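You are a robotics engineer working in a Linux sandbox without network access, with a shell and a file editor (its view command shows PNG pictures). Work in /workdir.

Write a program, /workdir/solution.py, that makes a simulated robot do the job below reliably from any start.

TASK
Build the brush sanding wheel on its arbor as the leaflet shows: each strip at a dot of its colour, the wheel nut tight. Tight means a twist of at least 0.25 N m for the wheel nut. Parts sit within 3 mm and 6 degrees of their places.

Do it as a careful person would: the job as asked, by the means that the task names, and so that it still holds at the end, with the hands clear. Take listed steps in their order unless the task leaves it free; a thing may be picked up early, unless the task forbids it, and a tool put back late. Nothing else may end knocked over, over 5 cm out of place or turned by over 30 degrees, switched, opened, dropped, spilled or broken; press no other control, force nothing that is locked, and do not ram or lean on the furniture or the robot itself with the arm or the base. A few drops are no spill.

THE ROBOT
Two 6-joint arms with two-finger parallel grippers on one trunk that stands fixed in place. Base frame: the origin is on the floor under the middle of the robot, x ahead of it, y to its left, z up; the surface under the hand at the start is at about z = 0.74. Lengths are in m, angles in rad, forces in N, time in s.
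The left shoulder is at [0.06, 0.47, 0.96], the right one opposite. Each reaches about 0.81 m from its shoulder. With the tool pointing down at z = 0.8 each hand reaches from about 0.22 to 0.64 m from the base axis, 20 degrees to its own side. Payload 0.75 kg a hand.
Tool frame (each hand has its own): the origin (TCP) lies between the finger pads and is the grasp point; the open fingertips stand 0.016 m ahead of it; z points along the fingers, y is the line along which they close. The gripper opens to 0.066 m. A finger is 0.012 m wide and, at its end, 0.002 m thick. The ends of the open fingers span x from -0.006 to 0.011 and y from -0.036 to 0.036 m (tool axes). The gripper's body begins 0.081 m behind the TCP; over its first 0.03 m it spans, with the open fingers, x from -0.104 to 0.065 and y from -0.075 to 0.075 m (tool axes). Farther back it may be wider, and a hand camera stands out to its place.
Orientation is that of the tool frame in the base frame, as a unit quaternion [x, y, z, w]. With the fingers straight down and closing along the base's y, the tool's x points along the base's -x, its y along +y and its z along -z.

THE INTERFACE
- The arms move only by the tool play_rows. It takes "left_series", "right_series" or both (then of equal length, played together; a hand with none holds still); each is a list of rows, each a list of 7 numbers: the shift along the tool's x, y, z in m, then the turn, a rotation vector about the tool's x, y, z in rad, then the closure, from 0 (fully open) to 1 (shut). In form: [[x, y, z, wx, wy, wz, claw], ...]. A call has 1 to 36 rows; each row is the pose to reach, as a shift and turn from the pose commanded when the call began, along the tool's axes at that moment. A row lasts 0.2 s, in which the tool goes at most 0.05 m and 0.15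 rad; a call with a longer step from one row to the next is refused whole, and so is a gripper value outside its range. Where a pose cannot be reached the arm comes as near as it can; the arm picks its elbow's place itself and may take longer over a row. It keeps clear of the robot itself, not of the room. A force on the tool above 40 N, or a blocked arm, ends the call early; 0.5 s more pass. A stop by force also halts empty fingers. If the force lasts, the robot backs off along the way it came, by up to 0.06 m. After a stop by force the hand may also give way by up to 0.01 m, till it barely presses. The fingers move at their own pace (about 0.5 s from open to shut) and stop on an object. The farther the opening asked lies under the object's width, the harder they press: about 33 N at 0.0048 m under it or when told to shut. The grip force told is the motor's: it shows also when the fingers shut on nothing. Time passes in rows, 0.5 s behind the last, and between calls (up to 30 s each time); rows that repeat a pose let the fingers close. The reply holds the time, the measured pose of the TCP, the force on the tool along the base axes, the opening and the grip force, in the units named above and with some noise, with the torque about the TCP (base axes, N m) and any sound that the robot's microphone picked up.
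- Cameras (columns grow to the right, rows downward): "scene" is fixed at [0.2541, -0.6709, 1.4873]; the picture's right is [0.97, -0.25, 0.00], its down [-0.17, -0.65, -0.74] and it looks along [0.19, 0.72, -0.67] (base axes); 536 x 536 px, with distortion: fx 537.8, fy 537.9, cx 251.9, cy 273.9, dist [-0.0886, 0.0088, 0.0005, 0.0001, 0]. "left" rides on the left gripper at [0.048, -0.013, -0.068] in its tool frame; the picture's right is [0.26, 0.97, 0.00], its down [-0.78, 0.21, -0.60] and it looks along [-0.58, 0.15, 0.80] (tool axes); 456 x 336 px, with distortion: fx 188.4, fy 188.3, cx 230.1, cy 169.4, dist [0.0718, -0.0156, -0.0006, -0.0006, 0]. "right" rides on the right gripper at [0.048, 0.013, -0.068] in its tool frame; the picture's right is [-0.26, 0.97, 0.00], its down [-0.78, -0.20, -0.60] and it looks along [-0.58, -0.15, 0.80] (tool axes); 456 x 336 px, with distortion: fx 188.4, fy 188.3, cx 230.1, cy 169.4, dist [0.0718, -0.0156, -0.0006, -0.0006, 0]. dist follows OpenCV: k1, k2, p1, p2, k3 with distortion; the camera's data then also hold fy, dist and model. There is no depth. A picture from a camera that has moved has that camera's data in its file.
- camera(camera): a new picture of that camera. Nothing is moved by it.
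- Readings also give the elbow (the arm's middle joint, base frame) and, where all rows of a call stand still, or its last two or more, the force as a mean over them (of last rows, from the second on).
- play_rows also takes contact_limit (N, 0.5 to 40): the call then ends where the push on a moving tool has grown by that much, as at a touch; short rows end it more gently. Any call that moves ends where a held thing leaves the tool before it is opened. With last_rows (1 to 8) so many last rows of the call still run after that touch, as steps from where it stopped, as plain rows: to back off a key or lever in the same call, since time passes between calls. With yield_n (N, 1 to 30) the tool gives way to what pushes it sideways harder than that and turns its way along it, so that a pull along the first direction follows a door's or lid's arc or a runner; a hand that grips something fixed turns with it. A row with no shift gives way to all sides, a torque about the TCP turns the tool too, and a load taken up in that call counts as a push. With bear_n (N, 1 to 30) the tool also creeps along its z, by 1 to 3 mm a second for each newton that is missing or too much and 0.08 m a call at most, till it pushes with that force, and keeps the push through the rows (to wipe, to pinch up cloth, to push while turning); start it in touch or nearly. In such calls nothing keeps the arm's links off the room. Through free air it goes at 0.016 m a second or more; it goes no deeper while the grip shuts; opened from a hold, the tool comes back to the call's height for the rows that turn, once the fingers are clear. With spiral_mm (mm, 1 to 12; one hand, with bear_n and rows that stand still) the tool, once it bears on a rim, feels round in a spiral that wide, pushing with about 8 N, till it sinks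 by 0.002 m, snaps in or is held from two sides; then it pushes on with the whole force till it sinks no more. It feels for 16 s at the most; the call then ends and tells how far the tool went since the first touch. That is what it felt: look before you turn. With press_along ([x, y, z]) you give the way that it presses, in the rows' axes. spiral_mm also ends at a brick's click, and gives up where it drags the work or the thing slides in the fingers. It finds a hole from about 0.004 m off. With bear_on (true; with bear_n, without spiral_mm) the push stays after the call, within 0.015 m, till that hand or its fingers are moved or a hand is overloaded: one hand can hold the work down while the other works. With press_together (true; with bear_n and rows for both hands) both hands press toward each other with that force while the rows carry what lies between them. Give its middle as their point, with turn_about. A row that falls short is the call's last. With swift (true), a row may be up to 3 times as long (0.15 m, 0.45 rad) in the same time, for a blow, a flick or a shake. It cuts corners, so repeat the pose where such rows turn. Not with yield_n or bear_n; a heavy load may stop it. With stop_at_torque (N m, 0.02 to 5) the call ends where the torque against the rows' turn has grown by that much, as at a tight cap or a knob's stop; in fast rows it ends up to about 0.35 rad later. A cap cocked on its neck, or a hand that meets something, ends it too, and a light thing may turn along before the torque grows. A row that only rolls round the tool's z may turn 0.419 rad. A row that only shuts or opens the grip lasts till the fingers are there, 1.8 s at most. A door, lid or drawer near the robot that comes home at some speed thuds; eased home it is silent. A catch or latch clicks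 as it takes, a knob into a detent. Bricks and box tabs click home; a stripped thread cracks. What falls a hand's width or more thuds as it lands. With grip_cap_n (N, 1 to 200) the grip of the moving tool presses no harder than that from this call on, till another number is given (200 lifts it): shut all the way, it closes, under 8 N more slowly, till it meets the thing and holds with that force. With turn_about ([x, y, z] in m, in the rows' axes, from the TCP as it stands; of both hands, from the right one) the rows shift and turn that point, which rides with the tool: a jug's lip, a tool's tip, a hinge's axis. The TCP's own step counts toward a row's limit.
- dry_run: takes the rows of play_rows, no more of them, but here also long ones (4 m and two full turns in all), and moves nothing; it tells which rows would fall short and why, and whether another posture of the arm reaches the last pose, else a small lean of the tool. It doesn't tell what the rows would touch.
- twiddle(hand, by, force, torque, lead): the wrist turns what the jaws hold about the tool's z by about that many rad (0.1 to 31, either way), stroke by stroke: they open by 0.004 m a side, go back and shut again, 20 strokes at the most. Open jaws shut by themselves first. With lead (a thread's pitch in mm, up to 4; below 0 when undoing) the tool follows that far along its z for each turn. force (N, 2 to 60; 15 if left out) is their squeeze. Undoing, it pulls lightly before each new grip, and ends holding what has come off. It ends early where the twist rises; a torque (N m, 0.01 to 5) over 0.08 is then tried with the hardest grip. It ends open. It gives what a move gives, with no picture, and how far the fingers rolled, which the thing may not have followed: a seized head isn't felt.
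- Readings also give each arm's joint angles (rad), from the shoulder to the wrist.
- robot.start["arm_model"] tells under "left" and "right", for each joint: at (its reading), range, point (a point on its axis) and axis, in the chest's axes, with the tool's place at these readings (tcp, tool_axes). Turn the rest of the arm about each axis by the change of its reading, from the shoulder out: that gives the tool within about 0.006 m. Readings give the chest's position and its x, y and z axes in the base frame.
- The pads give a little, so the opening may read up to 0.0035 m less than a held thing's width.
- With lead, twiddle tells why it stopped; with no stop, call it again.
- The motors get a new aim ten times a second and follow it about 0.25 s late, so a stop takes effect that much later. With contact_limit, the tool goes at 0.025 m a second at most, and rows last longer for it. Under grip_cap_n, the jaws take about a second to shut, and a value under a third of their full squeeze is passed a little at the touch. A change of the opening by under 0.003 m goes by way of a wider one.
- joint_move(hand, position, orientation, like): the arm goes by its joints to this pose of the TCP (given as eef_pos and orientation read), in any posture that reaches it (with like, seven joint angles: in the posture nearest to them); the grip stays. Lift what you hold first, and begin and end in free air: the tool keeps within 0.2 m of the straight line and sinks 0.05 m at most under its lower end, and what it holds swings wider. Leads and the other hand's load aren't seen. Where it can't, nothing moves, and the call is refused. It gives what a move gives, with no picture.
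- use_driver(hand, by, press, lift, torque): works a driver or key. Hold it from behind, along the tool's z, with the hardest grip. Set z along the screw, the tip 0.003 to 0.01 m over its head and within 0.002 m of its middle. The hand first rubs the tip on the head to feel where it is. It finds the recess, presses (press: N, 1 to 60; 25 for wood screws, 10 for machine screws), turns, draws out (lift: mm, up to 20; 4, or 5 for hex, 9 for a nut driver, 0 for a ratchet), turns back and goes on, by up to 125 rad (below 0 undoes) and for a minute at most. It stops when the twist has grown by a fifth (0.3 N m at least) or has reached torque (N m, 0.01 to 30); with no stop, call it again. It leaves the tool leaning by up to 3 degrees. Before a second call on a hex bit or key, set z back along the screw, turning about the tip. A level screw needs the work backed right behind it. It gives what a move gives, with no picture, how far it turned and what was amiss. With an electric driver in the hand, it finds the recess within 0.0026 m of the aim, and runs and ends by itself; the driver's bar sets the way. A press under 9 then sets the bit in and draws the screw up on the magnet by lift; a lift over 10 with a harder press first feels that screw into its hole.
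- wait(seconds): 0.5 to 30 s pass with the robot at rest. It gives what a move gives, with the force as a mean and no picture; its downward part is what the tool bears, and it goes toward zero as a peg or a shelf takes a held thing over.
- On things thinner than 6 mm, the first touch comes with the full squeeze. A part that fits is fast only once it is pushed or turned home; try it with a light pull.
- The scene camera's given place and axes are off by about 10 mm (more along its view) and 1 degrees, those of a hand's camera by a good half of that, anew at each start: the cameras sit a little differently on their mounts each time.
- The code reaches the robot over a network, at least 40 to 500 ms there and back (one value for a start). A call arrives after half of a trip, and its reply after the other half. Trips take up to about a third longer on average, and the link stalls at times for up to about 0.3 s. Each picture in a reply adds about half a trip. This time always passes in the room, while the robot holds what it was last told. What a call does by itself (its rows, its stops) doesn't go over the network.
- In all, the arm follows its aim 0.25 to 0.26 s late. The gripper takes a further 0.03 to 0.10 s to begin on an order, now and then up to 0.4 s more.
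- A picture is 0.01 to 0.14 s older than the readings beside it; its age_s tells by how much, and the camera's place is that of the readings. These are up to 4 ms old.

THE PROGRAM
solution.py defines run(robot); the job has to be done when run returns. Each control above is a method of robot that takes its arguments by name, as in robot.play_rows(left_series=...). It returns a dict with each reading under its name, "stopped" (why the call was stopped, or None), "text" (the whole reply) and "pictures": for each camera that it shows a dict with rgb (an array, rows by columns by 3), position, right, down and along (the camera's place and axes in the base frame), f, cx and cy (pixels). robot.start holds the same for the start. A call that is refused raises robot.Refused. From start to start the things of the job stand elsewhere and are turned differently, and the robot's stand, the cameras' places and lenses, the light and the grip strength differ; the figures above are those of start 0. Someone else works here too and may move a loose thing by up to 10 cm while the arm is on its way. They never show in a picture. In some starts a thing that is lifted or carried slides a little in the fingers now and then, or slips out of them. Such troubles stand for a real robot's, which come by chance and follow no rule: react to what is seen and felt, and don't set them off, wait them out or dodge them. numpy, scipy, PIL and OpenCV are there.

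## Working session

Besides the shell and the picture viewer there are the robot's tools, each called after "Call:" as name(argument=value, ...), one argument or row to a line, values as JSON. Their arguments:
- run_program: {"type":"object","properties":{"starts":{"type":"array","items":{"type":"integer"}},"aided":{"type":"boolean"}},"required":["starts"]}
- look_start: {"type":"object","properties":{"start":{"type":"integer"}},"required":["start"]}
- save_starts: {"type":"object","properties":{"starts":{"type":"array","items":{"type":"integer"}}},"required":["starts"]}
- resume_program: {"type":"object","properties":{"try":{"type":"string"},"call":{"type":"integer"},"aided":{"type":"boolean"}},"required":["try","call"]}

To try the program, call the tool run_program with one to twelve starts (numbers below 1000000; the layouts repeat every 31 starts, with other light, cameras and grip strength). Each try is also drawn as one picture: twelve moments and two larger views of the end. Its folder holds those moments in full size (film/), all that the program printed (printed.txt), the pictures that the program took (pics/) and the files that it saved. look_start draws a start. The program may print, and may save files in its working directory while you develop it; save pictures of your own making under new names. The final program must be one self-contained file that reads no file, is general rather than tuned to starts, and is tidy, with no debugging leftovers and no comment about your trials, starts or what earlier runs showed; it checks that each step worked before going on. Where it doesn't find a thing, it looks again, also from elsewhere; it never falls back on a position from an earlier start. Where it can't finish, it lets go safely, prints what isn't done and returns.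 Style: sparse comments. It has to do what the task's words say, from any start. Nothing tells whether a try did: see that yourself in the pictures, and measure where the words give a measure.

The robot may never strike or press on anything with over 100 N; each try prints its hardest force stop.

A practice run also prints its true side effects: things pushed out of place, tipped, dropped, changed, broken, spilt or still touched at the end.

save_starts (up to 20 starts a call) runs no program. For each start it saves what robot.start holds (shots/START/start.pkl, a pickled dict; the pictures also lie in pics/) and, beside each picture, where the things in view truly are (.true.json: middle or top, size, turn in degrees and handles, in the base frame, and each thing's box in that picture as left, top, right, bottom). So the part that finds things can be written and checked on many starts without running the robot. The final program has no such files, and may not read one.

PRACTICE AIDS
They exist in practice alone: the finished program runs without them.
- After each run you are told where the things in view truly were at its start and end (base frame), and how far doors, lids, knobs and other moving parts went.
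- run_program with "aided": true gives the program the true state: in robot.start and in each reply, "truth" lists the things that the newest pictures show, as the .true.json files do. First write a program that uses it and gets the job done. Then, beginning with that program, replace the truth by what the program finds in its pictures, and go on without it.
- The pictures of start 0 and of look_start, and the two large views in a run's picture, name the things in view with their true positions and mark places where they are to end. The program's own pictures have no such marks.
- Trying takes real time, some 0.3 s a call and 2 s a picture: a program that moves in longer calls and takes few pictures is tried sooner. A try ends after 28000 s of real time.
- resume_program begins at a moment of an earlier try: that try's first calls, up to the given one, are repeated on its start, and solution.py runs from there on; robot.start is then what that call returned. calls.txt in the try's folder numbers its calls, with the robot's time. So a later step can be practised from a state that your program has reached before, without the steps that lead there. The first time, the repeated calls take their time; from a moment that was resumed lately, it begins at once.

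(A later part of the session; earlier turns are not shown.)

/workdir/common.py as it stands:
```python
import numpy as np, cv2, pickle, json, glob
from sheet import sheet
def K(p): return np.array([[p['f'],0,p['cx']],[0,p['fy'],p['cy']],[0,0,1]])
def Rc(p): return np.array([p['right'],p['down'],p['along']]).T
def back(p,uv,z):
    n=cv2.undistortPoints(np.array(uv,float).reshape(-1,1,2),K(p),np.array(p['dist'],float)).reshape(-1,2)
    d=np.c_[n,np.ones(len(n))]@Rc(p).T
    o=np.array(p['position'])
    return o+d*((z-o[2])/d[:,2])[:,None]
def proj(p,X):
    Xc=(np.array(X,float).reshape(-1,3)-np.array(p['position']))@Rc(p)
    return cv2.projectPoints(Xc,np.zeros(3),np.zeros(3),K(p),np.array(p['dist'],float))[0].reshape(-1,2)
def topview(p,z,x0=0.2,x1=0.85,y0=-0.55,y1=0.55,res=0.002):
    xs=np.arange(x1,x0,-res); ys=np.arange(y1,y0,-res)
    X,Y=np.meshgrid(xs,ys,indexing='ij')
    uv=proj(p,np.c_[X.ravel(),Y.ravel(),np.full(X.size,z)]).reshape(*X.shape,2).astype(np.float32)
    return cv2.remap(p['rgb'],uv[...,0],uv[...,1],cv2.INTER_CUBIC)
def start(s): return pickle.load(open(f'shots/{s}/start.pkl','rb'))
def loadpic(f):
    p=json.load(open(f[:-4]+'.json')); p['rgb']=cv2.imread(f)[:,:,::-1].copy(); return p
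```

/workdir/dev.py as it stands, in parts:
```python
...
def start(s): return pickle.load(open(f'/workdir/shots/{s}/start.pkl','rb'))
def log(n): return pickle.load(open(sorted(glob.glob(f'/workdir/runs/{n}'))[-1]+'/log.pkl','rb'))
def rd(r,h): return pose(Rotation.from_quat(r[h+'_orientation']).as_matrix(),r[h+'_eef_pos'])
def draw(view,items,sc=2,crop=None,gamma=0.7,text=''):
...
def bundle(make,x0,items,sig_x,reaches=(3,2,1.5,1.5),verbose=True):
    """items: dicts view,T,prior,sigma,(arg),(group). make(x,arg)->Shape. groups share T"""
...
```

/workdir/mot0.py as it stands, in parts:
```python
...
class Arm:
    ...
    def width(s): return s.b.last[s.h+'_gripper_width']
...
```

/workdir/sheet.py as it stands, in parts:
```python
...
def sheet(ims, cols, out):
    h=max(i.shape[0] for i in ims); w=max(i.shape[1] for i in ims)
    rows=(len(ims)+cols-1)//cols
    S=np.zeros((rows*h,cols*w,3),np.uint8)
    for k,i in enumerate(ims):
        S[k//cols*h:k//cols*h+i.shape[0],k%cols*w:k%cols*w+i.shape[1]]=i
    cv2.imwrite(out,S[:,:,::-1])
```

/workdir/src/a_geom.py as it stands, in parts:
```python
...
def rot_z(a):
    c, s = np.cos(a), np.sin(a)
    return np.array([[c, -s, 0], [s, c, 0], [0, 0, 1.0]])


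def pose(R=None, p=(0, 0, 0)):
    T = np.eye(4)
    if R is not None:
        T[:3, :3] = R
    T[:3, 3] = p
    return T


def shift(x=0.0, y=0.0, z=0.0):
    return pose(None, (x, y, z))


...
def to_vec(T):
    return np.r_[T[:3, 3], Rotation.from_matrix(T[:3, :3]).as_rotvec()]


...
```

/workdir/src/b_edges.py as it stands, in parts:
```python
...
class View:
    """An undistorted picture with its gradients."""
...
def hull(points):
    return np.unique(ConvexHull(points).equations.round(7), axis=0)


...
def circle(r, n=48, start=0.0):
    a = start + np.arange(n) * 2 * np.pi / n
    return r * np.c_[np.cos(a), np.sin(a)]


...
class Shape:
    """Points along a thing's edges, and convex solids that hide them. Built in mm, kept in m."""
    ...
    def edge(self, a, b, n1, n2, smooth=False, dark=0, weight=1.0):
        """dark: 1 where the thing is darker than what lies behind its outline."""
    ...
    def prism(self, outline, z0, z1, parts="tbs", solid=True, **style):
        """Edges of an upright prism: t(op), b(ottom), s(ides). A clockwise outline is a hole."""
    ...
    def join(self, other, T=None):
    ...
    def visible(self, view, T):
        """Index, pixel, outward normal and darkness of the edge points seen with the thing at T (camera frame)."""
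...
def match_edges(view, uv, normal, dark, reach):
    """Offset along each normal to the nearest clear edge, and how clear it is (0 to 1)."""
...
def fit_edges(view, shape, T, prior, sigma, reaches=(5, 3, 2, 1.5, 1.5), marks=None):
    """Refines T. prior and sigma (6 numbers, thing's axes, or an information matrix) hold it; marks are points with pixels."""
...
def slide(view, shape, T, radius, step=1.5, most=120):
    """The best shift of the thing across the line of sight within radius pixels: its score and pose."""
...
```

```bash
cd /workdir && cat mot0.py solution.py meas3.py sh.py mock.py
```

```text
from kin import *
import pickle
def interp(A,B,t):
    w=Rot.from_matrix(A[:3,:3].T@B[:3,:3]).as_rotvec()
    return pose(A[:3,:3]@Rot.from_rotvec(w*t).as_matrix(),A[:3,3]+(B[:3,3]-A[:3,3])*t)
def gap(A,B):
    return np.linalg.norm(A[:3,3]-B[:3,3]),Rot.from_matrix(A[:3,:3].T@B[:3,:3]).magnitude()
class Bot:
    def __init__(s,robot):
        s.r=robot; s.last=robot.start; s.log=[]; s.pics=[]
        s.arm={h:Arm(s,h) for h in ('left','right')}
    def pic(s,c,tag=''):
        r=s.r.camera(camera=c); p=r['pictures'][c]
        p['tag']=tag; p['cam']=c; p['truth']=r.get('truth'); p['state']={k:v for k,v in s.last.items() if k not in('pictures','text','truth')}
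        s.pics.append(p); return p
    def save(s): pickle.dump({'log':s.log,'pics':s.pics},open('log.pkl','wb'))
class Arm:
    def __init__(s,bot,h):
        s.b=bot; s.h=h; s.T=None; s.claw=0; s.u=np.zeros(6); s.flip=False; s.bias=np.zeros(6)
    def now(s): return rd(s.b.last,s.h)
    def width(s): return s.b.last[s.h+'_gripper_width']
    def note(s,r,kind):
        s.b.last=r
        s.b.log.append((s.h,kind,ik(s.h,s.T,s.flip),s.u.copy(),{k:v for k,v in r.items() if k not in('pictures','truth')}))
        if r['stopped']: print('STOPPED',r['stopped'])
        return r
    def comp(s,q,u):
        T=fk(s.h,q); lev=np.hypot(T[0,3]-0.06,T[1,3]+0.47*SG[s.h])/0.57
        c=np.array([0,0.0195*lev,0.007,0,0.003,0]); d=np.array([0.002,0.0135*lev,0.007,0.003,0.003,0.002])
        return q-c+d*u
    def jump(s,T,flip=False):
        s.flip=flip; q=ik(s.h,T,flip)
        s.u=np.sign(q-q6(s.b.last,s.h)); qc=s.comp(q,s.u); C=fk(s.h,qc)
        r=s.b.r.joint_move(hand=s.h,position=C[:3,3].tolist(),orientation=Rot.from_matrix(C[:3,:3]).as_quat().tolist(),like=np.insert(qc,2,0).tolist())
        s.T=C; s.goal=T; s.bias[:]=0
        return s.note(r,'jump')
    def rows(s,Ts,claws=None,**kw):
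        claws=claws or [s.claw]*len(Ts)
        r=s.b.r.play_rows(**{s.h+'_series':[row(s.T,T,c) for T,c in zip(Ts,claws)]},**kw)
        s.T=Ts[-1]; s.claw=claws[-1]
        return s.note(r,'rows')
    def move(s,T,step=0.03,**kw):
        A=s.now(); d,a=gap(A,T); n=int(max(d/step,a/0.11))+1
        prev=ik(s.h,A,s.flip); out=[]
        for k in range(1,n+1):
            q=ik(s.h,interp(A,T,k/n),s.flip); m=np.abs(q-prev)>0.0015
            s.u[m]=np.sign(q-prev)[m]; prev=np.where(m,q,prev); qc=s.comp(q,s.u)+s.bias
            out.append(fk(s.h,qc))
        if d/n<0.003:
            out.insert(-1,fk(s.h,qc-np.array([0,0.008*s.u[1],0,0,0,0])))
        s.goal=T
        for i in range(0,len(out),36): r=s.rows(out[i:i+36],**kw)
        return r
    def settle(s,T,tol=0.0007,n=3):
        s.move(T)
        for i in range(n):
            A=s.now()
            if gap(A,T)[0]<tol: break
            s.bias+=np.clip(ik(s.h,T,s.flip)-ik(s.h,A,s.flip),-0.01,0.01)*0.8
            s.move(T)
        return gap(s.now(),T)
    def grip(s,w,**kw):
        return s.rows([s.T],[float(np.clip(1-w/0.066,0,1))],**kw)
X0={'left':pose(np.array([[0.256,0.967,-0.001],[-0.776,0.205,-0.597],[-0.577,0.154,0.802]]).T,[0.048,-0.013,-0.068]),
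    'right':pose(np.array([[-0.256,0.967,0.001],[-0.776,-0.205,-0.597],[-0.577,-0.154,0.802]]).T,[0.0475,0.0125,-0.0677])}
def view(h,target,gam,th,dist,roll=0,off=0.35):
    # tool pose that puts target at dist from the camera, off rad above the picture's middle
    R=lean(gam,th,roll); c=X0[h][:3,3]; d=Ry(off)@np.array([-0.584,0.1*(1 if h=='left' else -1),0.812]); d/=np.linalg.norm(d)
    return pose(R,np.array(target)-R@(c+d*dist))
import sys; sys.path.insert(0,'/workdir')
from mot0 import *
def ok(h,T):
    q=ik(h,T)
    return q is not None and (q>LO+0.05).all() and (q<HI-0.05).all() and q[2]>0.6 and q[4]>0.25
def run(robot):
    b=Bot(robot); L=b.arm['left']; R=b.arm['right']
    tr=robot.start.get('truth') or []
    rng=np.random.default_rng(1)
    park={'left':pose(lean(np.pi,0),[0.3,0.4,1.0]),'right':pose(lean(np.pi,0),[0.3,-0.4,1.0])}
    try:
        R.jump(park['right']); L.jump(park['left']); b.pic('scene')
        for h,sg in (('left',1),('right',-1)):
            A=b.arm[h]
            A.jump(pose(lean(np.pi,-0.45),[0.33,0.48*sg,0.86]))
            for w in (0.066,0.05,0.035,0.02,0.007):
                A.grip(w); b.last=robot.wait(seconds=0.5); b.pic(h,'fing')
            A.grip(0.066); A.jump(park[h])
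            n=0
            while n<14:
                gam=sg*2.35+rng.uniform(-1.1,1.1); th=rng.uniform(0.1,1.0); roll=rng.uniform(-0.3,0.3)+(np.pi if n>=11 else 0)
                T=view(h,[0.526,0.025,0.77],gam,th,rng.uniform(0.17,0.26),roll,off=rng.uniform(0.25,0.4))
                if not ok(h,T) or T[2,3]<0.9: continue
                A.jump(T); b.last=robot.wait(seconds=0.5); b.pic(h,'base'); n+=1
            A.jump(park[h])
        if any(t['name']=='slotted hub' and abs(t['centre'][0]-0.428)<0.003 for t in tr) or not tr:
            hub=[0.428,0.137,0.80]
            L.jump(view('left',hub,2.5,0,0.16,off=0.3))
            for gam,th,d in ((2.5,-0.3,0.10),(2.5,-0.25,0.075),(3.3,-0.3,0.075)):
                L.settle(view('left',hub,gam,th,d,off=0.3),n=0); b.pic('left','hub')
            L.move(pose(L.goal[:3,:3],L.goal[:3,3]+[0,0,0.15]))
            c=np.array([0.429,0.312,0.796]); g=np.radians(101)
            L.jump(pose(lean(g,0),c+[0,0,0.06])); L.grip(0.03); b.pic('left','pre')
            L.settle(pose(lean(g,0),c),n=1); b.pic('left','at')
            r=L.grip(0); b.pic('left','shut')
            L.move(pose(lean(g,0),c+[0,0,0.08]),step=0.01); b.pic('left','up'); print(L.width())
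            P=np.array([0.36,0.0,0.98])
            for g in (135,75):
                L.jump(pose(lean(np.radians(g),0),P)); b.pic('left','shown')
                bead=P+np.array([np.cos(np.radians(g)),np.sin(np.radians(g)),0])*0.0+[0,0,-0.048]
                for gam,th,d in ((-2.3,1.0,0.15),(-1.9,1.25,0.13)):
                    R.jump(view('right',bead,gam,th,d,off=0.1)); b.pic('right','strip')
                R.jump(park['right'])
    finally: b.save()
from dev import *
def fingers(x,w):
    s=Shape(1.5); n=np.zeros(3); cam=np.array([1,0,-1.])
    for side in (-1,1):
        def E(a,b,out,dark=1,wt=1):
            m=np.array([1,side,1]); o=np.array([0,side*w/2,0])
            out=np.array(out,float)*m
            s.edge(np.array(a)*m+o,np.array(b)*m+o,out+cam*50,out-cam*50,dark=dark,weight=wt)
        E([x[0]-0.7,x[1],16],[-x[0]+0.7,x[1],16],[0,0,1],wt=3)
        E([-x[2],0,14],[-x[3],0,-35],[-1,-1,0])
        E([x[4],x[5],14],[x[6],x[7],-20],[1,1,0])
        E([x[8],x[9],-22],[x[10],x[11],-40],[-1,0,0],dark=0,wt=0.5)
    return s
x0=[4.8,0,5.2,15,5.3,1.5,14,9.5,2.5,3,5.5,4.5]
items=[]
for st in (14,22,9):
    for p in log(f'009_start{st}')['pics']:
        if p['tag']=='fing' and p['state'][p['cam']+'_gripper_width']>0.03:
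            V=View(p); h=p['cam']; T=inv(V.given)@rd(p['state'],h)
            items.append(dict(view=V,T=T,prior=T,sigma=[.008]*3+[.01]*3,arg=p['state'][h+'_gripper_width']*1000,group=(st,h)))
for g in set(i['group'] for i in items):
    G=[i for i in items if i['group']==g]; it=G[0]; sh=fingers(x0,it['arg']); best=None
    for dx in np.arange(-15,16,2.5):
      for dy in np.arange(-15,16,2.5):
        for dz in np.arange(-15,16,5):
            T=it['prior']@shift(dx*MM,dy*MM,dz*MM); k,uv,nr,d=sh.visible(it['view'],T)
            off,cl=match_edges(it['view'],uv,nr,d,6); sc=(cl*np.exp(-(off/4)**2)).mean()
            if best is None or sc>best[0]: best=(sc,T)
    f=fit_edges(it['view'],sh,best[1],it['prior'],it['sigma'],(8,6,4,3))
    print(g,best[0],f.score,to_vec(inv(it['prior'])@f.T)*1000)
    for i in G: i['T']=f.T
x=bundle(fingers,x0,items,[2]*12,(5,4,3,2,2,1.5,1.5,1.5))
for i in items[::3]: print(i['group'],to_vec(inv(i['prior'])@i['T'])*1000)
sheet([draw(i['view'],[(fingers(x,i['arg']),i['T'])],1.5,(0,60,456,336)) for i in (items[0],items[2],items[9],items[11])],2,'v/a.png')
pickle.dump(x,open('v/fing.pkl','wb'))
import sys,glob
from common import *
# usage: sh.py run scale cols sel[:crop] ...   sel = tag or index or a-b
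d=sorted(glob.glob(f'runs/{sys.argv[1]}*'))[-1]; sc=float(sys.argv[2]); cols=int(sys.argv[3])
P=pickle.load(open(d+'/log.pkl','rb'))['pics']
ims=[]
for n in sys.argv[4:]:
    crop=None
    if ':' in n: n,c=n.split(':'); crop=list(map(int,c.split(',')))
    if n[0].isdigit():
        a=list(map(int,n.split('-'))); idx=range(a[0],a[-1]+1)
    else: idx=[i for i,p in enumerate(P) if p['tag']==n]
    for k in idx:
        i=P[k]['rgb']
        if crop: i=i[crop[1]:crop[3],crop[0]:crop[2]]
        i=cv2.resize(i,None,fx=sc,fy=sc,interpolation=cv2.INTER_CUBIC if sc>1 else cv2.INTER_AREA)
        cv2.putText(i,f"{k} {P[k]['tag']}",(3,14),0,0.5,(255,255,0),1); ims.append(i)
sheet(ims,cols,'v/a.png')
import sys,os,pickle,runpy
from kin import *
class Mock:
    class Refused(Exception): pass
    def __init__(s,n):
        s.start=pickle.load(open(f'/workdir/shots/{n}/start.pkl','rb')); s.T={h:rd(s.start,h) for h in SG}; s.q={h:q6(s.start,h) for h in SG}; s.c={h:0 for h in SG}
    def rep(s):
        r={k:v for k,v in s.start.items() if k!='arm_model'}; r['text']=''
        for h in SG:
            r[h+'_eef_pos']=s.T[h][:3,3].tolist(); r[h+'_orientation']=Rot.from_matrix(s.T[h][:3,:3]).as_quat().tolist(); r[h+'_joint angles']=np.insert(s.q[h],2,0).tolist(); r[h+'_gripper_width']=0.066*(1-s.c[h])
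        return r
    def set(s,h,T,like=None):
        like=s.q[h] if like is None else like
        q=min((ik(h,T,f) for f in (0,1)),key=lambda q:np.abs(q-like).sum())
        if (q<LO).any() or (q>HI).any(): print('LIMIT',h,q.round(2))
        s.T[h]=T; s.q[h]=q
    def joint_move(s,hand,position,orientation,like=None):
        s.set(hand,pose(Rot.from_quat(orientation).as_matrix(),position),None if like is None else np.delete(like,2)); print('jm',hand,np.round(position,3),s.q[hand].round(2)); return s.rep()
    def play_rows(s,**kw):
        for h in SG:
            R=kw.get(h+'_series')
            if R:
                assert len(R)<=36; T0=s.T[h]; p=np.zeros(6)
                for r in R:
                    r=np.array(r); assert np.linalg.norm(r[:3]-p[:3])<=0.05 and (Rot.from_rotvec(p[3:]).inv()*Rot.from_rotvec(r[3:6])).magnitude()<=0.15,(r,p); p=r[:6]
                    s.set(h,T0@pose(Rot.from_rotvec(r[3:6]).as_matrix(),r[:3])); s.c[h]=r[6]
        return s.rep()
    def camera(s,camera): return {'pictures':{camera:dict(s.start['pictures'][camera])}}
    def wait(s,seconds): return s.rep()
if __name__=='__main__':
    m=Mock(int(sys.argv[1])); f=runpy.run_path('/workdir/solution.py')['run']; os.chdir('/tmp'); f(m)
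```

View /workdir/start0/pics/000_scene.png

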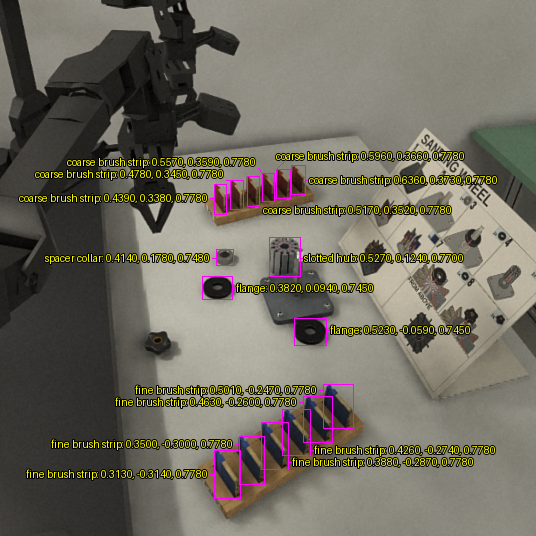

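```bash
cd /workdir && python3 sh.py 009_start14 1 2 1 3 20 22 && cat common.py show.py sheet.py && python3 -c "
import pickle
L=pickle.load(open('runs/009_start14/log.pkl','rb'))
print([(i,p['tag'],p['cam']) for i,p in enumerate(L['pics'])])
print(L['pics'][0]['truth'][:4])
print({k:v for k,v in L['pics'][1].items() if k not in ('rgb','truth','state')})
"
```

```text
import numpy as np, cv2, pickle, json, glob
from sheet import sheet
def K(p): return np.array([[p['f'],0,p['cx']],[0,p['fy'],p['cy']],[0,0,1]])
def Rc(p): return np.array([p['right'],p['down'],p['along']]).T
def back(p,uv,z):
    n=cv2.undistortPoints(np.array(uv,float).reshape(-1,1,2),K(p),np.array(p['dist'],float)).reshape(-1,2)
    d=np.c_[n,np.ones(len(n))]@Rc(p).T
    o=np.array(p['position'])
    return o+d*((z-o[2])/d[:,2])[:,None]
def proj(p,X):
    Xc=(np.array(X,float).reshape(-1,3)-np.array(p['position']))@Rc(p)
    return cv2.projectPoints(Xc,np.zeros(3),np.zeros(3),K(p),np.array(p['dist'],float))[0].reshape(-1,2)
def topview(p,z,x0=0.2,x1=0.85,y0=-0.55,y1=0.55,res=0.002):
    xs=np.arange(x1,x0,-res); ys=np.arange(y1,y0,-res)
    X,Y=np.meshgrid(xs,ys,indexing='ij')
    uv=proj(p,np.c_[X.ravel(),Y.ravel(),np.full(X.size,z)]).reshape(*X.shape,2).astype(np.float32)
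    return cv2.remap(p['rgb'],uv[...,0],uv[...,1],cv2.INTER_CUBIC)
def start(s): return pickle.load(open(f'shots/{s}/start.pkl','rb'))
def loadpic(f):
    p=json.load(open(f[:-4]+'.json')); p['rgb']=cv2.imread(f)[:,:,::-1].copy(); return p
import sys, glob
from sheet import *
# usage: show.py rundir scale cols name...
d=sys.argv[1]; sc=float(sys.argv[2]); cols=int(sys.argv[3])
ims=[]
for n in sys.argv[4:]:
    crop=None
    if ':' in n:
        n,c=n.split(':'); crop=list(map(int,c.split(',')))
    for f in sorted(glob.glob(f'{d}/pics/{n}*.png')):
        i=cv2.imread(f)[:,:,::-1]
        if crop: i=i[crop[1]:crop[3],crop[0]:crop[2]]
        i=cv2.resize(i,None,fx=sc,fy=sc,interpolation=cv2.INTER_CUBIC)
        cv2.putText(i,f.split('/')[-1][:-4],(3,14),0,0.5,(255,255,0),1)
        ims.append(i)
sheet(ims,cols,'v/a.png')
import sys, pickle, numpy as np, cv2
def sheet(ims, cols, out):
    h=max(i.shape[0] for i in ims); w=max(i.shape[1] for i in ims)
    rows=(len(ims)+cols-1)//cols
    S=np.zeros((rows*h,cols*w,3),np.uint8)
    for k,i in enumerate(ims):
        S[k//cols*h:k//cols*h+i.shape[0],k%cols*w:k%cols*w+i.shape[1]]=i
    cv2.imwrite(out,S[:,:,::-1])
[(0, '', 'scene'), (1, 'fing', 'left'), (2, 'fing', 'left'), (3, 'fing', 'left'), (4, 'fing', 'left'), (5, 'fing', 'left'), (6, 'base', 'left'), (7, 'base', 'left'), (8, 'base', 'left'), (9, 'base', 'left'), (10, 'base', 'left'), (11, 'base', 'left'), (12, 'base', 'left'), (13, 'base', 'left'), (14, 'base', 'left'), (15, 'base', 'left'), (16, 'base', 'left'), (17, 'base', 'left'), (18, 'base', 'left'), (19, 'base', 'left'), (20, 'fing', 'right'), (21, 'fing', 'right'), (22, 'fing', 'right'), (23, 'fing', 'right'), (24, 'fing', 'right'), (25, 'base', 'right'), (26, 'base', 'right'), (27, 'base', 'right'), (28, 'base',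 'right'), (29, 'base', 'right'), (30, 'base', 'right'), (31, 'base', 'right'), (32, 'base', 'right'), (33, 'base', 'right'), (34, 'base', 'right'), (35, 'base', 'right'), (36, 'base', 'right'), (37, 'base', 'right'), (38, 'base', 'right'), (39, 'hub', 'left'), (40, 'hub', 'left'), (41, 'hub', 'left'), (42, 'pre', 'left'), (43, 'at', 'left'), (44, 'shut', 'left'), (45, 'up', 'left'), (46, 'shown', 'left'), (47, 'strip', 'right'), (48, 'strip', 'right'), (49, 'shown', 'left'), (50, 'strip', 'right'), (51, 'strip', 'right')]
[{'name': 'spacer collar', 'centre': [0.426, -0.017, 0.748], 'size': [0.036, 0.036, 0.016], 'yaw': -178.0, 'tilt': 0, 'foot_top_z': [0.74, 0.756]}, {'name': 'flange', 'centre': [0.547, 0.143, 0.745], 'size': [0.058, 0.058, 0.01], 'yaw': -2.0, 'tilt': 0, 'foot_top_z': [0.74, 0.75]}, {'name': 'flange', 'centre': [0.544, -0.169, 0.745], 'size': [0.058, 0.058, 0.01], 'yaw': 51.0, 'tilt': 0, 'foot_top_z': [0.74, 0.75]}, {'name': 'slotted hub', 'centre': [0.428, 0.137, 0.77], 'size': [0.058, 0.058, 0.06], 'yaw': 146.0, 'tilt': 0, 'foot_top_z': [0.74, 0.8]}]
{'position': array([0.3175, 0.4675, 0.9411]), 'right': array([-0.2282,  0.967 ,  0.1135]), 'down': array([0.9574, 0.2016, 0.2068]), 'along': array([ 0.1772,  0.1558, -0.9718]), 'f': 188.4, 'cx': 230.1, 'cy': 169.4, 'fy': 188.3, 'dist': array([ 0.0718, -0.0156, -0.0006, -0.0006,  0.    ]), 'model': 'radial', 'age_s': 0.025, 'tag': 'fing', 'cam': 'left'}
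```

View /workdir/v/a.png

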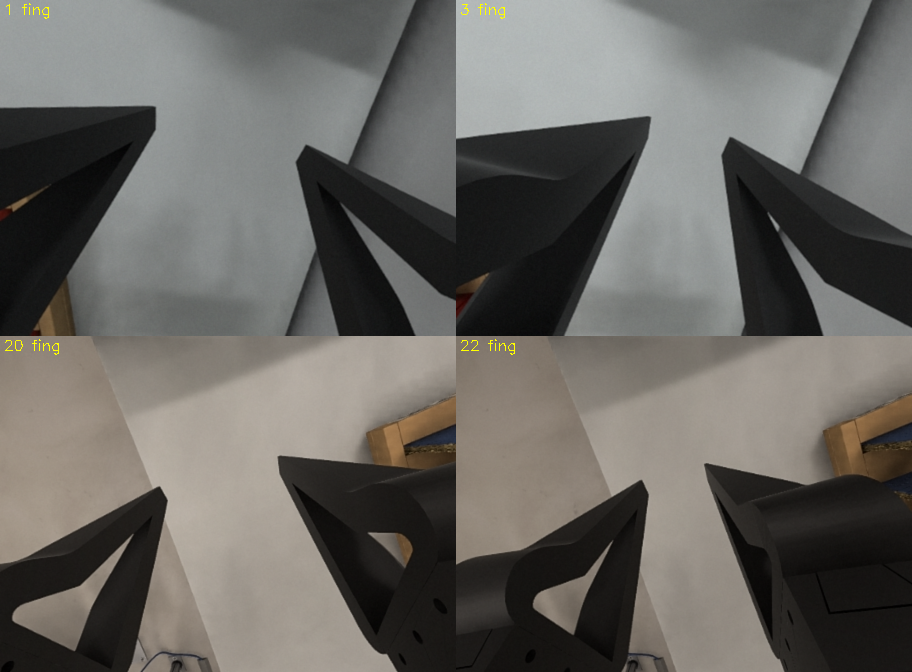

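```bash
cd /workdir && cat > t.py <<'E'
from dev import *
P=log('009_start14')['pics']; Q=log('009_start9')['pics']
ims=[draw(View(p),[],2,(0,90,456,336),0.45) for p in (P[20],P[23])]
sheet(ims,1,'v/a.png')
E
python3 t.py
```

```text
(no output)
```

View /workdir/v/a.png

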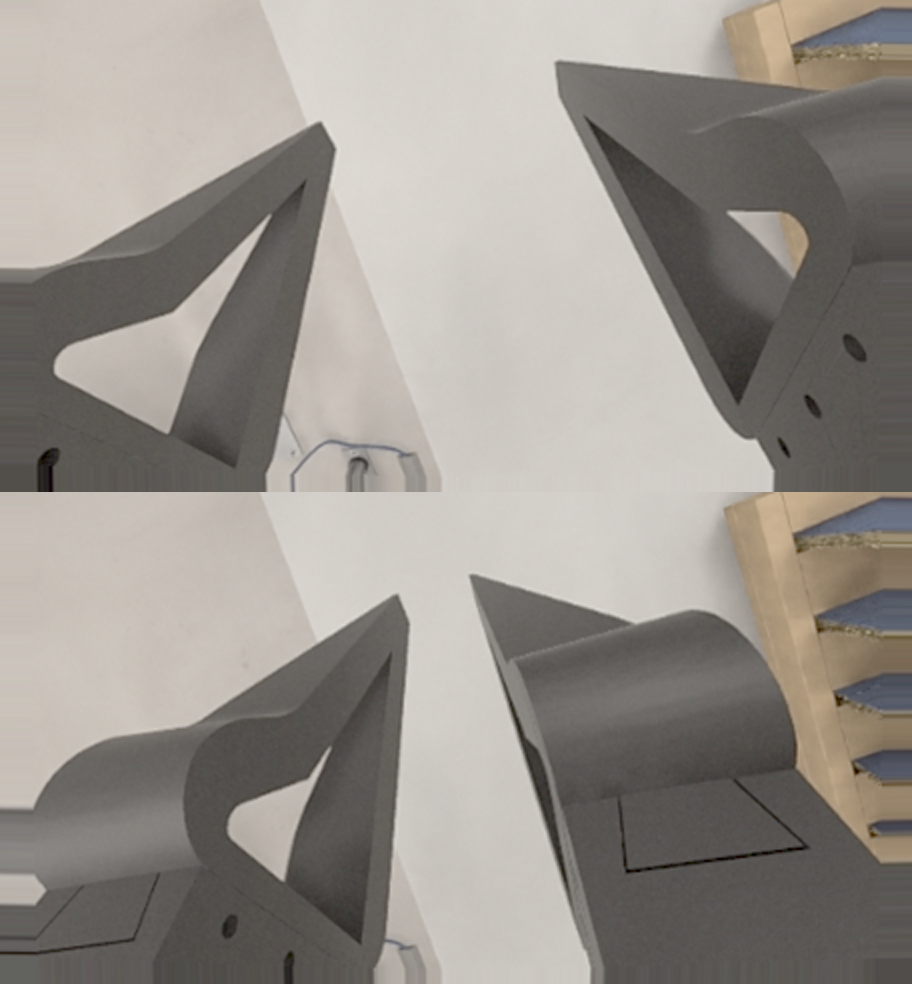

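```bash
cd /workdir && cat > meas3.py <<'E'
from dev import *
def fingers(x,w):
    s=Shape(1.5); cam=np.array([1,0,-1.])
    for side in (-1,1):
        def E(a,b,out,dark=1,wt=1):
            m=np.array([1,side,1]); o=np.array([0,side*w/2,0])
            out=np.array(out,float)*m
            s.edge(np.array(a)*m+o,np.array(b)*m+o,out+cam*50,out-cam*50,dark=dark,weight=wt)
        E([x[0]-0.7,x[1],16+x[10]],[-x[0]+0.7,x[1],16-x[10]],[0,0,1],wt=3)
        E([-x[2],x[8],14],[-x[3],x[9],-35],[-1,-1,0])
        E([x[4],x[5],14],[x[6],x[7],-16],[1,1,0])
    return s
x0=[4.8,0,5.6,13.6,5.4,2.6,12.2,13.4,0,0,0]
items=[]
for st in (14,22,9):
    for p in log(f'009_start{st}')['pics']:
        if p['tag']=='fing' and p['state'][p['cam']+'_gripper_width']>0.03:
            V=View(p); h=p['cam']; T=inv(V.given)@rd(p['state'],h)
            items.append(dict(view=V,T=T,prior=T,sigma=[.008]*3+[.01]*3,arg=p['state'][h+'_gripper_width']*1000,group=(st,h)))
if len(sys.argv)>1:
  for s in range(31):
    S=start(s)
    for h in ('left','right'):
        V=View(S['pictures'][h]); T=inv(V.given)@rd(S,h)
        items.append(dict(view=V,T=T,prior=T,sigma=[.008]*3+[.01]*3,arg=66.,group=(100+s,h)))
keep=[]
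for g in sorted(set(i['group'] for i in items)):
    G=[i for i in items if i['group']==g]; it=G[0]; sh=fingers(x0,it['arg']); cand=[]
    for dx in np.arange(-15,16,3):
      for dy in np.arange(-15,16,3):
        for dz in np.arange(-15,16,5):
            T=it['prior']@shift(dx*MM,dy*MM,dz*MM); k,uv,nr,d=sh.visible(it['view'],T)
            off,cl=match_edges(it['view'],uv,nr,d,8); cand.append(((cl*np.exp(-(off/5)**2)).mean(),T))
    cand.sort(key=lambda c:-c[0])
    f=max((fit_edges(it['view'],sh,c[1],it['prior'],it['sigma'],(10,8,6,4,3,2)) for c in cand[:6]),key=lambda f:f.score)
    print(g,round(f.score,2),(to_vec(inv(it['prior'])@f.T)*1000).round(1))
    for i in G: i['T']=f.T
    if f.score>0.6 or g[0]<100: keep+=G
pickle.dump([{k:v for k,v in i.items() if k!='view'} for i in items],open('v/fing_items.pkl','wb'))
items=keep
x=bundle(fingers,x0,items,[0.1,1,1,2,1,2,2,2,0.01,2,0.01],(8,6,5,4,3,2,2,1.5,1.5,1.5))
for i in items[:18:3]: print(i['group'],to_vec(inv(i['prior'])@i['T'])*1000)
for h in ('left','right'):
    D=np.array([to_vec(inv(i['prior'])@i['T'])*1000 for i in items if i['group'][1]==h and i['arg']>65]); print(h,len(D),D.mean(0),D.std(0))
sheet([draw(i['view'],[(fingers(x,i['arg']),i['T'])],1.,(0,60,456,336)) for i in (items[0],items[2],items[9],items[11])],2,'v/a.png')
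pickle.dump(x,open('v/fing.pkl','wb'))
E
time python3 meas3.py
```

```text
(9, 'left') 1.0 [  7.1  -4.3  -3.4 -26.6  11.1 -12.2]
(9, 'right') 1.0 [ 2.1  4.1  6.8 21.1  4.2  5.3]
(14, 'left') 0.99 [ 10.5  -2.1  -7.4 -23.2  18.9 -11.2]
(14, 'right') 0.95 [-0.4 -5.6  9.4 58.2 -5.6 19.6]
(22, 'left') 0.99 [  9.   -0.6   0.2 -28.7  11.1 -15.4]
(22, 'right') 1.0 [-2.4  2.3  1.7 26.7 -6.9 17.2]
8 rms 1.116 [ 4.8  -0.12  4.47 20.63  6.25  2.73 12.67 14.77  0.    4.07 -0.  ]
6 rms 0.318 [ 4.8  -0.08  4.19 22.26  6.37  2.99 12.59 15.72  0.    5.08  0.  ]
5 rms 0.157 [ 4.8  -0.07  4.19 22.28  6.38  2.99 12.56 15.85  0.    5.13  0.  ]
4 rms 0.153 [ 4.8  -0.07  4.19 22.28  6.38  3.   12.57 15.82  0.    5.12  0.  ]
3 rms 0.152 [ 4.8  -0.07  4.19 22.27  6.38  2.99 12.56 15.84  0.    5.12  0.  ]
2 rms 0.15 [ 4.8  -0.07  4.19 22.27  6.38  2.99 12.56 15.83  0.    5.12  0.  ]
2 rms 0.15 [ 4.8  -0.07  4.19 22.27  6.38  3.   12.56 15.84  0.    5.12  0.  ]
1.5 rms 0.149 [ 4.8  -0.07  4.2  22.26  6.38  2.98 12.56 15.83  0.    5.12  0.  ]
1.5 rms 0.148 [ 4.8  -0.07  4.2  22.26  6.38  2.99 12.56 15.84  0.    5.12  0.  ]
1.5 rms 0.148 [ 4.8  -0.07  4.2  22.26  6.38  2.99 12.56 15.83  0.    5.12  0.  ]
sd [0.1  0.06 0.63 0.68 0.63 0.36 0.64 0.34 0.01 0.09 0.01]
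(9, 'left') [ 6.132 -3.568 -3.711 -2.059  3.072 -0.404]
(9, 'right') [ 1.062  3.374  6.729 -3.988  6.889 -8.232]
(14, 'left') [ 9.555 -1.283 -7.894  5.778  5.768  2.12 ]
(14, 'right') [-1.467 -6.671  9.26  22.521 -5.488  0.236]
(22, 'left') [ 8.054  0.337 -0.184  3.34   0.856 -0.738]
(22, 'right') [-3.611  1.451  1.772 -0.626  0.508  0.236]
left 3 [ 7.913 -1.505 -3.93   2.353  3.232  0.326] [1.401 1.602 3.152 3.275 2.008 1.276]
right 3 [-1.339 -0.615  5.92   5.969  0.636 -2.586] [ 1.91   4.353  3.11  11.784  5.054  3.992]
real	0m3.997s
user	0m4.013s
sys	0m0.180s
```

View /workdir/v/a.png

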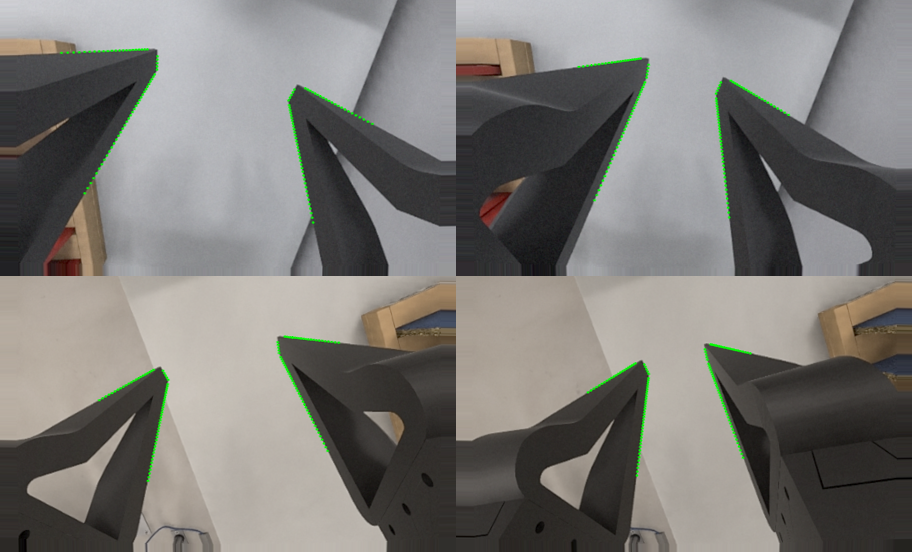

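```bash
cd /workdir && sed -i 's/^x0=.*/x0=[4.8,0,4.2,22.3,6.4,3.0,12.6,15.8,0,5.1,0]/' meas3.py && time python3 meas3.py all | awk 'NR<=6 || NR>68 || NR%6==0' 
```

```text
(9, 'left') 0.99 [ 6.1 -3.5 -3.6 -2.1  1.5 -0.4]
(9, 'right') 1.0 [ 1.   3.4  6.9 -3.3  6.  -7.3]
(14, 'left') 0.99 [ 9.6 -1.3 -7.9  4.8  4.6  1.7]
(14, 'right') 1.0 [-1.4 -6.7  9.2 21.5 -5.8 -0.6]
(22, 'left') 0.99 [ 8.1  0.3 -0.2  2.2 -0.9 -1.6]
(22, 'right') 1.0 [-3.6  1.4  1.8 -0.1 -0.4  0.6]
(102, 'right') 1.0 [  0.7   1.8  14.1 -13.8  -1.7   2.8]
(105, 'right') 0.86 [  7.    2.7  -3.8 -10.9   6.9   3.8]
(108, 'right') 0.93 [ 0.8 -0.2 -1.9 -0.  -0.1  6. ]
(111, 'right') 0.98 [  2.    4.3   3.2 -17.5   3.    1.3]
(114, 'right') 0.94 [-0.9 -6.7  9.4 20.9 -4.5 -3.6]
(117, 'right') 0.87 [ 0.3 -1.5  2.1  2.2  5.1  7.6]
(120, 'right') 0.9 [ -2.7   1.3   2.4 -13.1   3.1   4.7]
(123, 'right') 0.83 [ 7.1  5.5 -4.8  1.3  0.7  4.5]
(126, 'right') 0.93 [-2.   1.7  5.1 -2.5 -2.9 -3.3]
(129, 'right') 0.97 [  3.4  -3.3  -2.8  -6.2 -10.4   8.2]
8 rms 0.431 [ 4.8  -0.12  3.24 21.32  7.49  3.13 13.57 15.75  0.01  5.08 -0.  ]
6 rms 0.372 [ 4.8  -0.08  3.23 21.4   7.53  3.11 13.55 15.76  0.01  5.08  0.02]
5 rms 0.325 [ 4.79 -0.08  3.24 21.42  7.53  3.03 13.51 15.79  0.01  5.08  0.02]
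4 rms 0.283 [ 4.79 -0.08  3.23 21.43  7.53  2.97 13.5  15.8   0.01  5.09  0.02]
3 rms 0.245 [ 4.79 -0.07  3.22 21.43  7.52  2.96 13.5  15.79  0.01  5.09  0.02]
2 rms 0.211 [ 4.79 -0.07  3.21 21.41  7.5   2.97 13.51 15.78  0.01  5.1   0.02]
2 rms 0.207 [ 4.79 -0.07  3.21 21.42  7.5   2.96 13.51 15.77  0.01  5.1   0.02]
1.5 rms 0.192 [ 4.79 -0.07  3.2  21.4   7.49  2.96 13.51 15.78  0.01  5.1   0.02]
1.5 rms 0.191 [ 4.79 -0.07  3.2  21.4   7.49  2.96 13.51 15.78  0.01  5.1   0.02]
1.5 rms 0.191 [ 4.79 -0.07  3.2  21.4   7.49  2.96 13.51 15.78  0.01  5.1   0.02]
sd [0.1  0.04 0.53 0.55 0.53 0.24 0.53 0.25 0.01 0.07 0.01]
(9, 'left') [ 5.139 -3.574 -3.839 -1.997 -1.357 -0.328]
(9, 'right') [ 0.087  3.382  6.555 -3.376  2.644 -8.144]
(14, 'left') [ 8.556 -1.293 -8.001  5.506  1.097  2.003]
(14, 'right') [-2.447 -6.654  9.104 22.925 -9.896  0.239]
(22, 'left') [ 7.062  0.326 -0.324  3.16  -3.537 -0.811]
(22, 'right') [-4.584  1.45   1.608 -0.171 -3.919  0.147]
left 34 [ 4.236 -1.517 -3.16   1.978 -0.44   2.386] [4.65  3.348 4.432 4.764 3.805 4.816]
right 34 [ 0.586  0.614  2.012 -1.728 -1.294 -1.033] [3.981 4.057 5.408 8.355 5.22  6.304]
real	0m40.791s
user	0m40.277s
sys	0m0.670s
```

```bash
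cd /workdir && python3 sh.py 009_start14 2 2 6:110,0,340,170 9:110,0,340,170 12:110,0,340,170 27:110,0,340,170 && ls runs/004_start0/pics runs/008_start14/pics | head -60
```

```text
runs/004_start0/pics:
000_left.json
000_left.png
000_right.json
000_right.png
000_scene.json
000_scene.png
003_left.json
003_left.png
005_left.json
005_left.png
008_left.json
008_left.png
010_left.json
010_left.png
012_left.json
012_left.png
014_left.json
014_left.png
015_scene.json
015_scene.png
017_left.json
017_left.png
022_left.json
022_left.png
024_left.json
024_left.png
027_left.json
027_left.png
029_right.json
029_right.png

runs/008_start14/pics:
000_left.json
000_left.png
000_right.json
000_right.png
000_scene.json
000_scene.png
004_left.json
004_left.png
010_left.json
010_left.png
016_left.json
016_left.png
020_left.json
020_left.png
025_left.json
025_left.png
030_left.json
030_left.png
032_left.json
032_left.png
034_left.json
034_left.png
037_left.json
037_left.png
039_right.json
039_right.png
042_right.json
```

View /workdir/v/a.png

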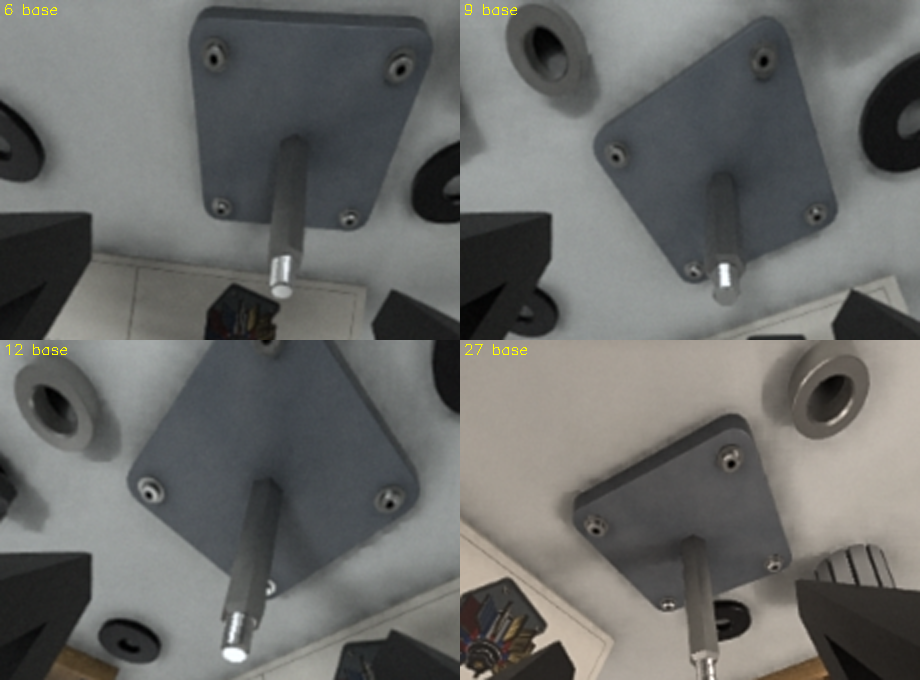

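```bash
cd /workdir && cat > src/c_models.py <<'E'
# ---------------------------------------------------------------- shapes

def finger_shape(opening):
    """Outline of both fingers as the hand camera sees them; the frame is centred on the fingertips' width."""
    s = Shape(1.5)
    facing = np.array([50.0, 0, -50])
    for side in (-1, 1):
        m, o = np.array([1, side, 1]), np.array([0, side * opening / MM / 2, 0])
        for a, b, out, weight in (([4.1, -0.07, 16], [-4.1, -0.07, 16], [0, 0, 1], 3),
                                  ([-5.5, 0, 14], [-23.7, 5.1, -35], [-1, -1, 0], 1),
                                  ([5.2, 2.96, 14], [11.2, 15.78, -16], [1, 1, 0], 1)):
            s.edge(a * m + o, b * m + o, out * m + facing, out * m - facing, dark=1, weight=weight)
        blade = [[4.8, 0, 16], [-4.8, 0, 16], [4.8, 2.1, 16], [-4.8, 2.1, 16],
                 [-27.5, 6.1, -45], [24, 6.1, -45], [17, 28.2, -45], [-17, 28.2, -45]]
        root = [[x, y, z] for x in (-28, 27) for y, z in ((5, -30), (45, -30), (8, -70), (50, -70))]
        s.solids += [hull((np.array(part) * m + o) * MM) for part in (blade, root)]
    return s


def rounded_square(half, radius, n=5):
    return np.concatenate([circle(radius, 4 * n, k * np.pi / 2)[:n + 1] + circle((half - radius) * 2 ** 0.5, 4, np.pi / 4)[k]
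                           for k in range(4)])


def ring_shape(radius, bore, height, dark=0):
    s = Shape(4).prism(circle(radius, 40), 0, height, dark=dark)
    return s.prism(circle(bore, 20)[::-1], 0, height, "t", solid=False)
E
cat > meas4.py <<'E'
from dev import *
def mount(P,h):
    p=[p for p in P if p['tag']=='fing' and p['cam']==h][0]; V=View(p); R=rd(p['state'],h)
    prior=inv(V.given)@R@shift(0.0035,0,0); sh=finger_shape(p['state'][h+'_gripper_width']); cand=[]
    for d in itertools.product(np.arange(-12,13,4),repeat=3):
        T=prior@shift(*np.array(d)*MM); k,uv,nr,dk=sh.visible(V,T)
        off,cl=match_edges(V,uv,nr,dk,8); cand.append(((cl*np.exp(-(off/5)**2)).mean(),T))
    cand.sort(key=lambda c:-c[0])
    f=max((fit_edges(V,sh,c[1],prior,[.008]*3+[.01]*3,(10,8,6,4,3,2,1.5)) for c in cand[:6]),key=lambda f:f.score)
    return f.T   # tool in camera
def hview(p,M):
    V=View(p); h=p['cam']; V.T=rd(p['state'],h)@shift(0.0035,0,0)@inv(M)
    V.blockers=[(M,finger_shape(p['state'][h+'_gripper_width']).solids)]
    return V
def base(x,parts):
    s=Shape(4).prism(rounded_square(x[0],x[1]),0,x[2])
    s.prism(circle(x[3]/3**.5,6,x[4]*DEG),x[2],x[5],'ts')
    s.prism(circle(x[6],16),x[5],x[7],'ts')
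    for c in circle(x[8]*2**.5,4,np.pi/4): s.prism(circle(x[9],8)+c,x[2],x[2]+1,'b',solid=False,weight=0.3)
    for i,n in enumerate(parts):
        s.join(ring_shape(18,x[10],16) if n=='spacer collar' else ring_shape(29,x[11],10,1),shift(x[12+2*i]*MM,x[13+2*i]*MM,0))
    return s
if __name__=='__main__':
  st=int(sys.argv[1]); P=log(f'009_start{st}')['pics']; B=np.array([0.526,0.026,0.74])
  tr=[t for t in P[0]['truth'] if t['name'] in('spacer collar','flange')]; parts=[t['name'] for t in tr]
  print(tr)
  x0=[60,12,12,16,0,108,6,134,46,6.5,10.5,10.5]+[v for t in tr for v in (np.array(t['centre'])-B)[:2]*1000]
  M={h:mount(P,h) for h in('left','right')}
  items=[]; sh=base(x0,parts)
  for p in P:
    if p['tag']!='base': continue
    V=hview(p,M[p['cam']]); T0=inv(V.T)@shift(*B); cand=[]
    for a in (-0.05,0,0.05):
        for sc in (0.96,1.04):
            T=pose(rot_z(a))@T0; T[:3,3]*=sc
            cand.append(slide(V,sh,T,30,2))
    cand.sort(key=lambda c:-c[0]); sg=[.03]*3+[.08]*3
    f=max((fit_edges(V,sh,c[1],T0,sg,(8,6,4,3,2)) for c in cand[:3]),key=lambda f:f.score)
    if f.score>0.35: items.append(dict(view=V,T=f.T,prior=T0,sigma=sg,p=p,score=f.score))
  print(len(items),np.round([i['score'] for i in items],2))
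  x=bundle(lambda x,a:base(x,parts),x0,items,[5,5,3,2,20,5,2,5,3,2,2,2]+[3]*(len(x0)-12),(4,3,3,2,2,1.5,1.5,1.5))
  sheet([draw(i['view'],[(base(x,parts),i['T'])],2,(110,0,340,170)) for i in (items[0],items[3],items[6],items[16])],2,'v/a.png')
  pickle.dump((M,x,[(i['p']['cam'],i['p']['state'],i['T']) for i in items]),open(f'v/base{st}.pkl','wb'))
E
time python3 meas4.py 14
```

```text
[{'name': 'spacer collar', 'centre': [0.426, -0.017, 0.748], 'size': [0.036, 0.036, 0.016], 'yaw': -178.0, 'tilt': 0, 'foot_top_z': [0.74, 0.756]}, {'name': 'flange', 'centre': [0.547, 0.143, 0.745], 'size': [0.058, 0.058, 0.01], 'yaw': -2.0, 'tilt': 0, 'foot_top_z': [0.74, 0.75]}, {'name': 'flange', 'centre': [0.544, -0.169, 0.745], 'size': [0.058, 0.058, 0.01], 'yaw': 51.0, 'tilt': 0, 'foot_top_z': [0.74, 0.75]}]
28 [0.53 0.56 0.57 0.53 0.53 0.65 0.6  0.53 0.62 0.5  0.54 0.58 0.6  0.5  0.54 0.51 0.62 0.57 0.55 0.58 0.59 0.55 0.54 0.53 0.55 0.55 0.49 0.56]
4 rms 0.914 [  61.08   13.29   11.85   16.84    0.9   109.47    5.71  134.46   46.77    6.22   10.53   10.24 -101.15  -44.08   21.45  115.93   17.64 -199.42]
3 rms 0.721 [  61.57   13.62   11.8    17.13    0.96  110.05    5.51  134.31   46.92    6.24   10.45   10.25 -101.58  -44.63   21.69  115.02   17.72 -201.67]
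3 rms 0.71 [  61.84   13.79   11.76   17.27    0.96  110.19    5.36  133.64   46.88    6.25   10.41   10.23 -101.78  -45.04   21.97  113.92   17.87 -203.12]
2 rms 0.539 [  61.81   13.54   11.83   17.28    0.79  110.13    5.31  132.73   46.58    6.37   10.4    10.46 -101.63  -45.19   22.13  113.52   18.12 -203.68]
2 rms 0.516 [  61.76   13.37   11.94   17.29    0.66  110.06    5.24  132.01   46.33    6.36   10.39   10.54 -101.5   -45.32   22.18  113.32   18.32 -204.03]
1.5 rms 0.439 [  61.72   13.14   12.03   17.3     0.51  110.      5.2   131.66   46.23    6.38   10.39   10.59 -101.44  -45.46   22.17  113.28   18.45 -204.26]
1.5 rms 0.423 [  61.69   12.99   12.12   17.31    0.47  110.05    5.19  131.43   46.17    6.39   10.43   10.61 -101.42  -45.61   22.18  113.25   18.55 -204.44]
1.5 rms 0.414 [  61.69   12.92   12.18   17.33    0.48  110.2     5.18  131.24   46.14    6.38   10.46   10.61 -101.42  -45.76   22.18  113.22   18.61 -204.57]
sd [0.07 0.16 0.09 0.06 0.34 0.25 0.05 0.19 0.19 0.2  0.07 0.06 0.13 0.11 0.1  0.12 0.16 0.22]
real	0m8.307s
user	0m8.220s
sys	0m0.267s
```

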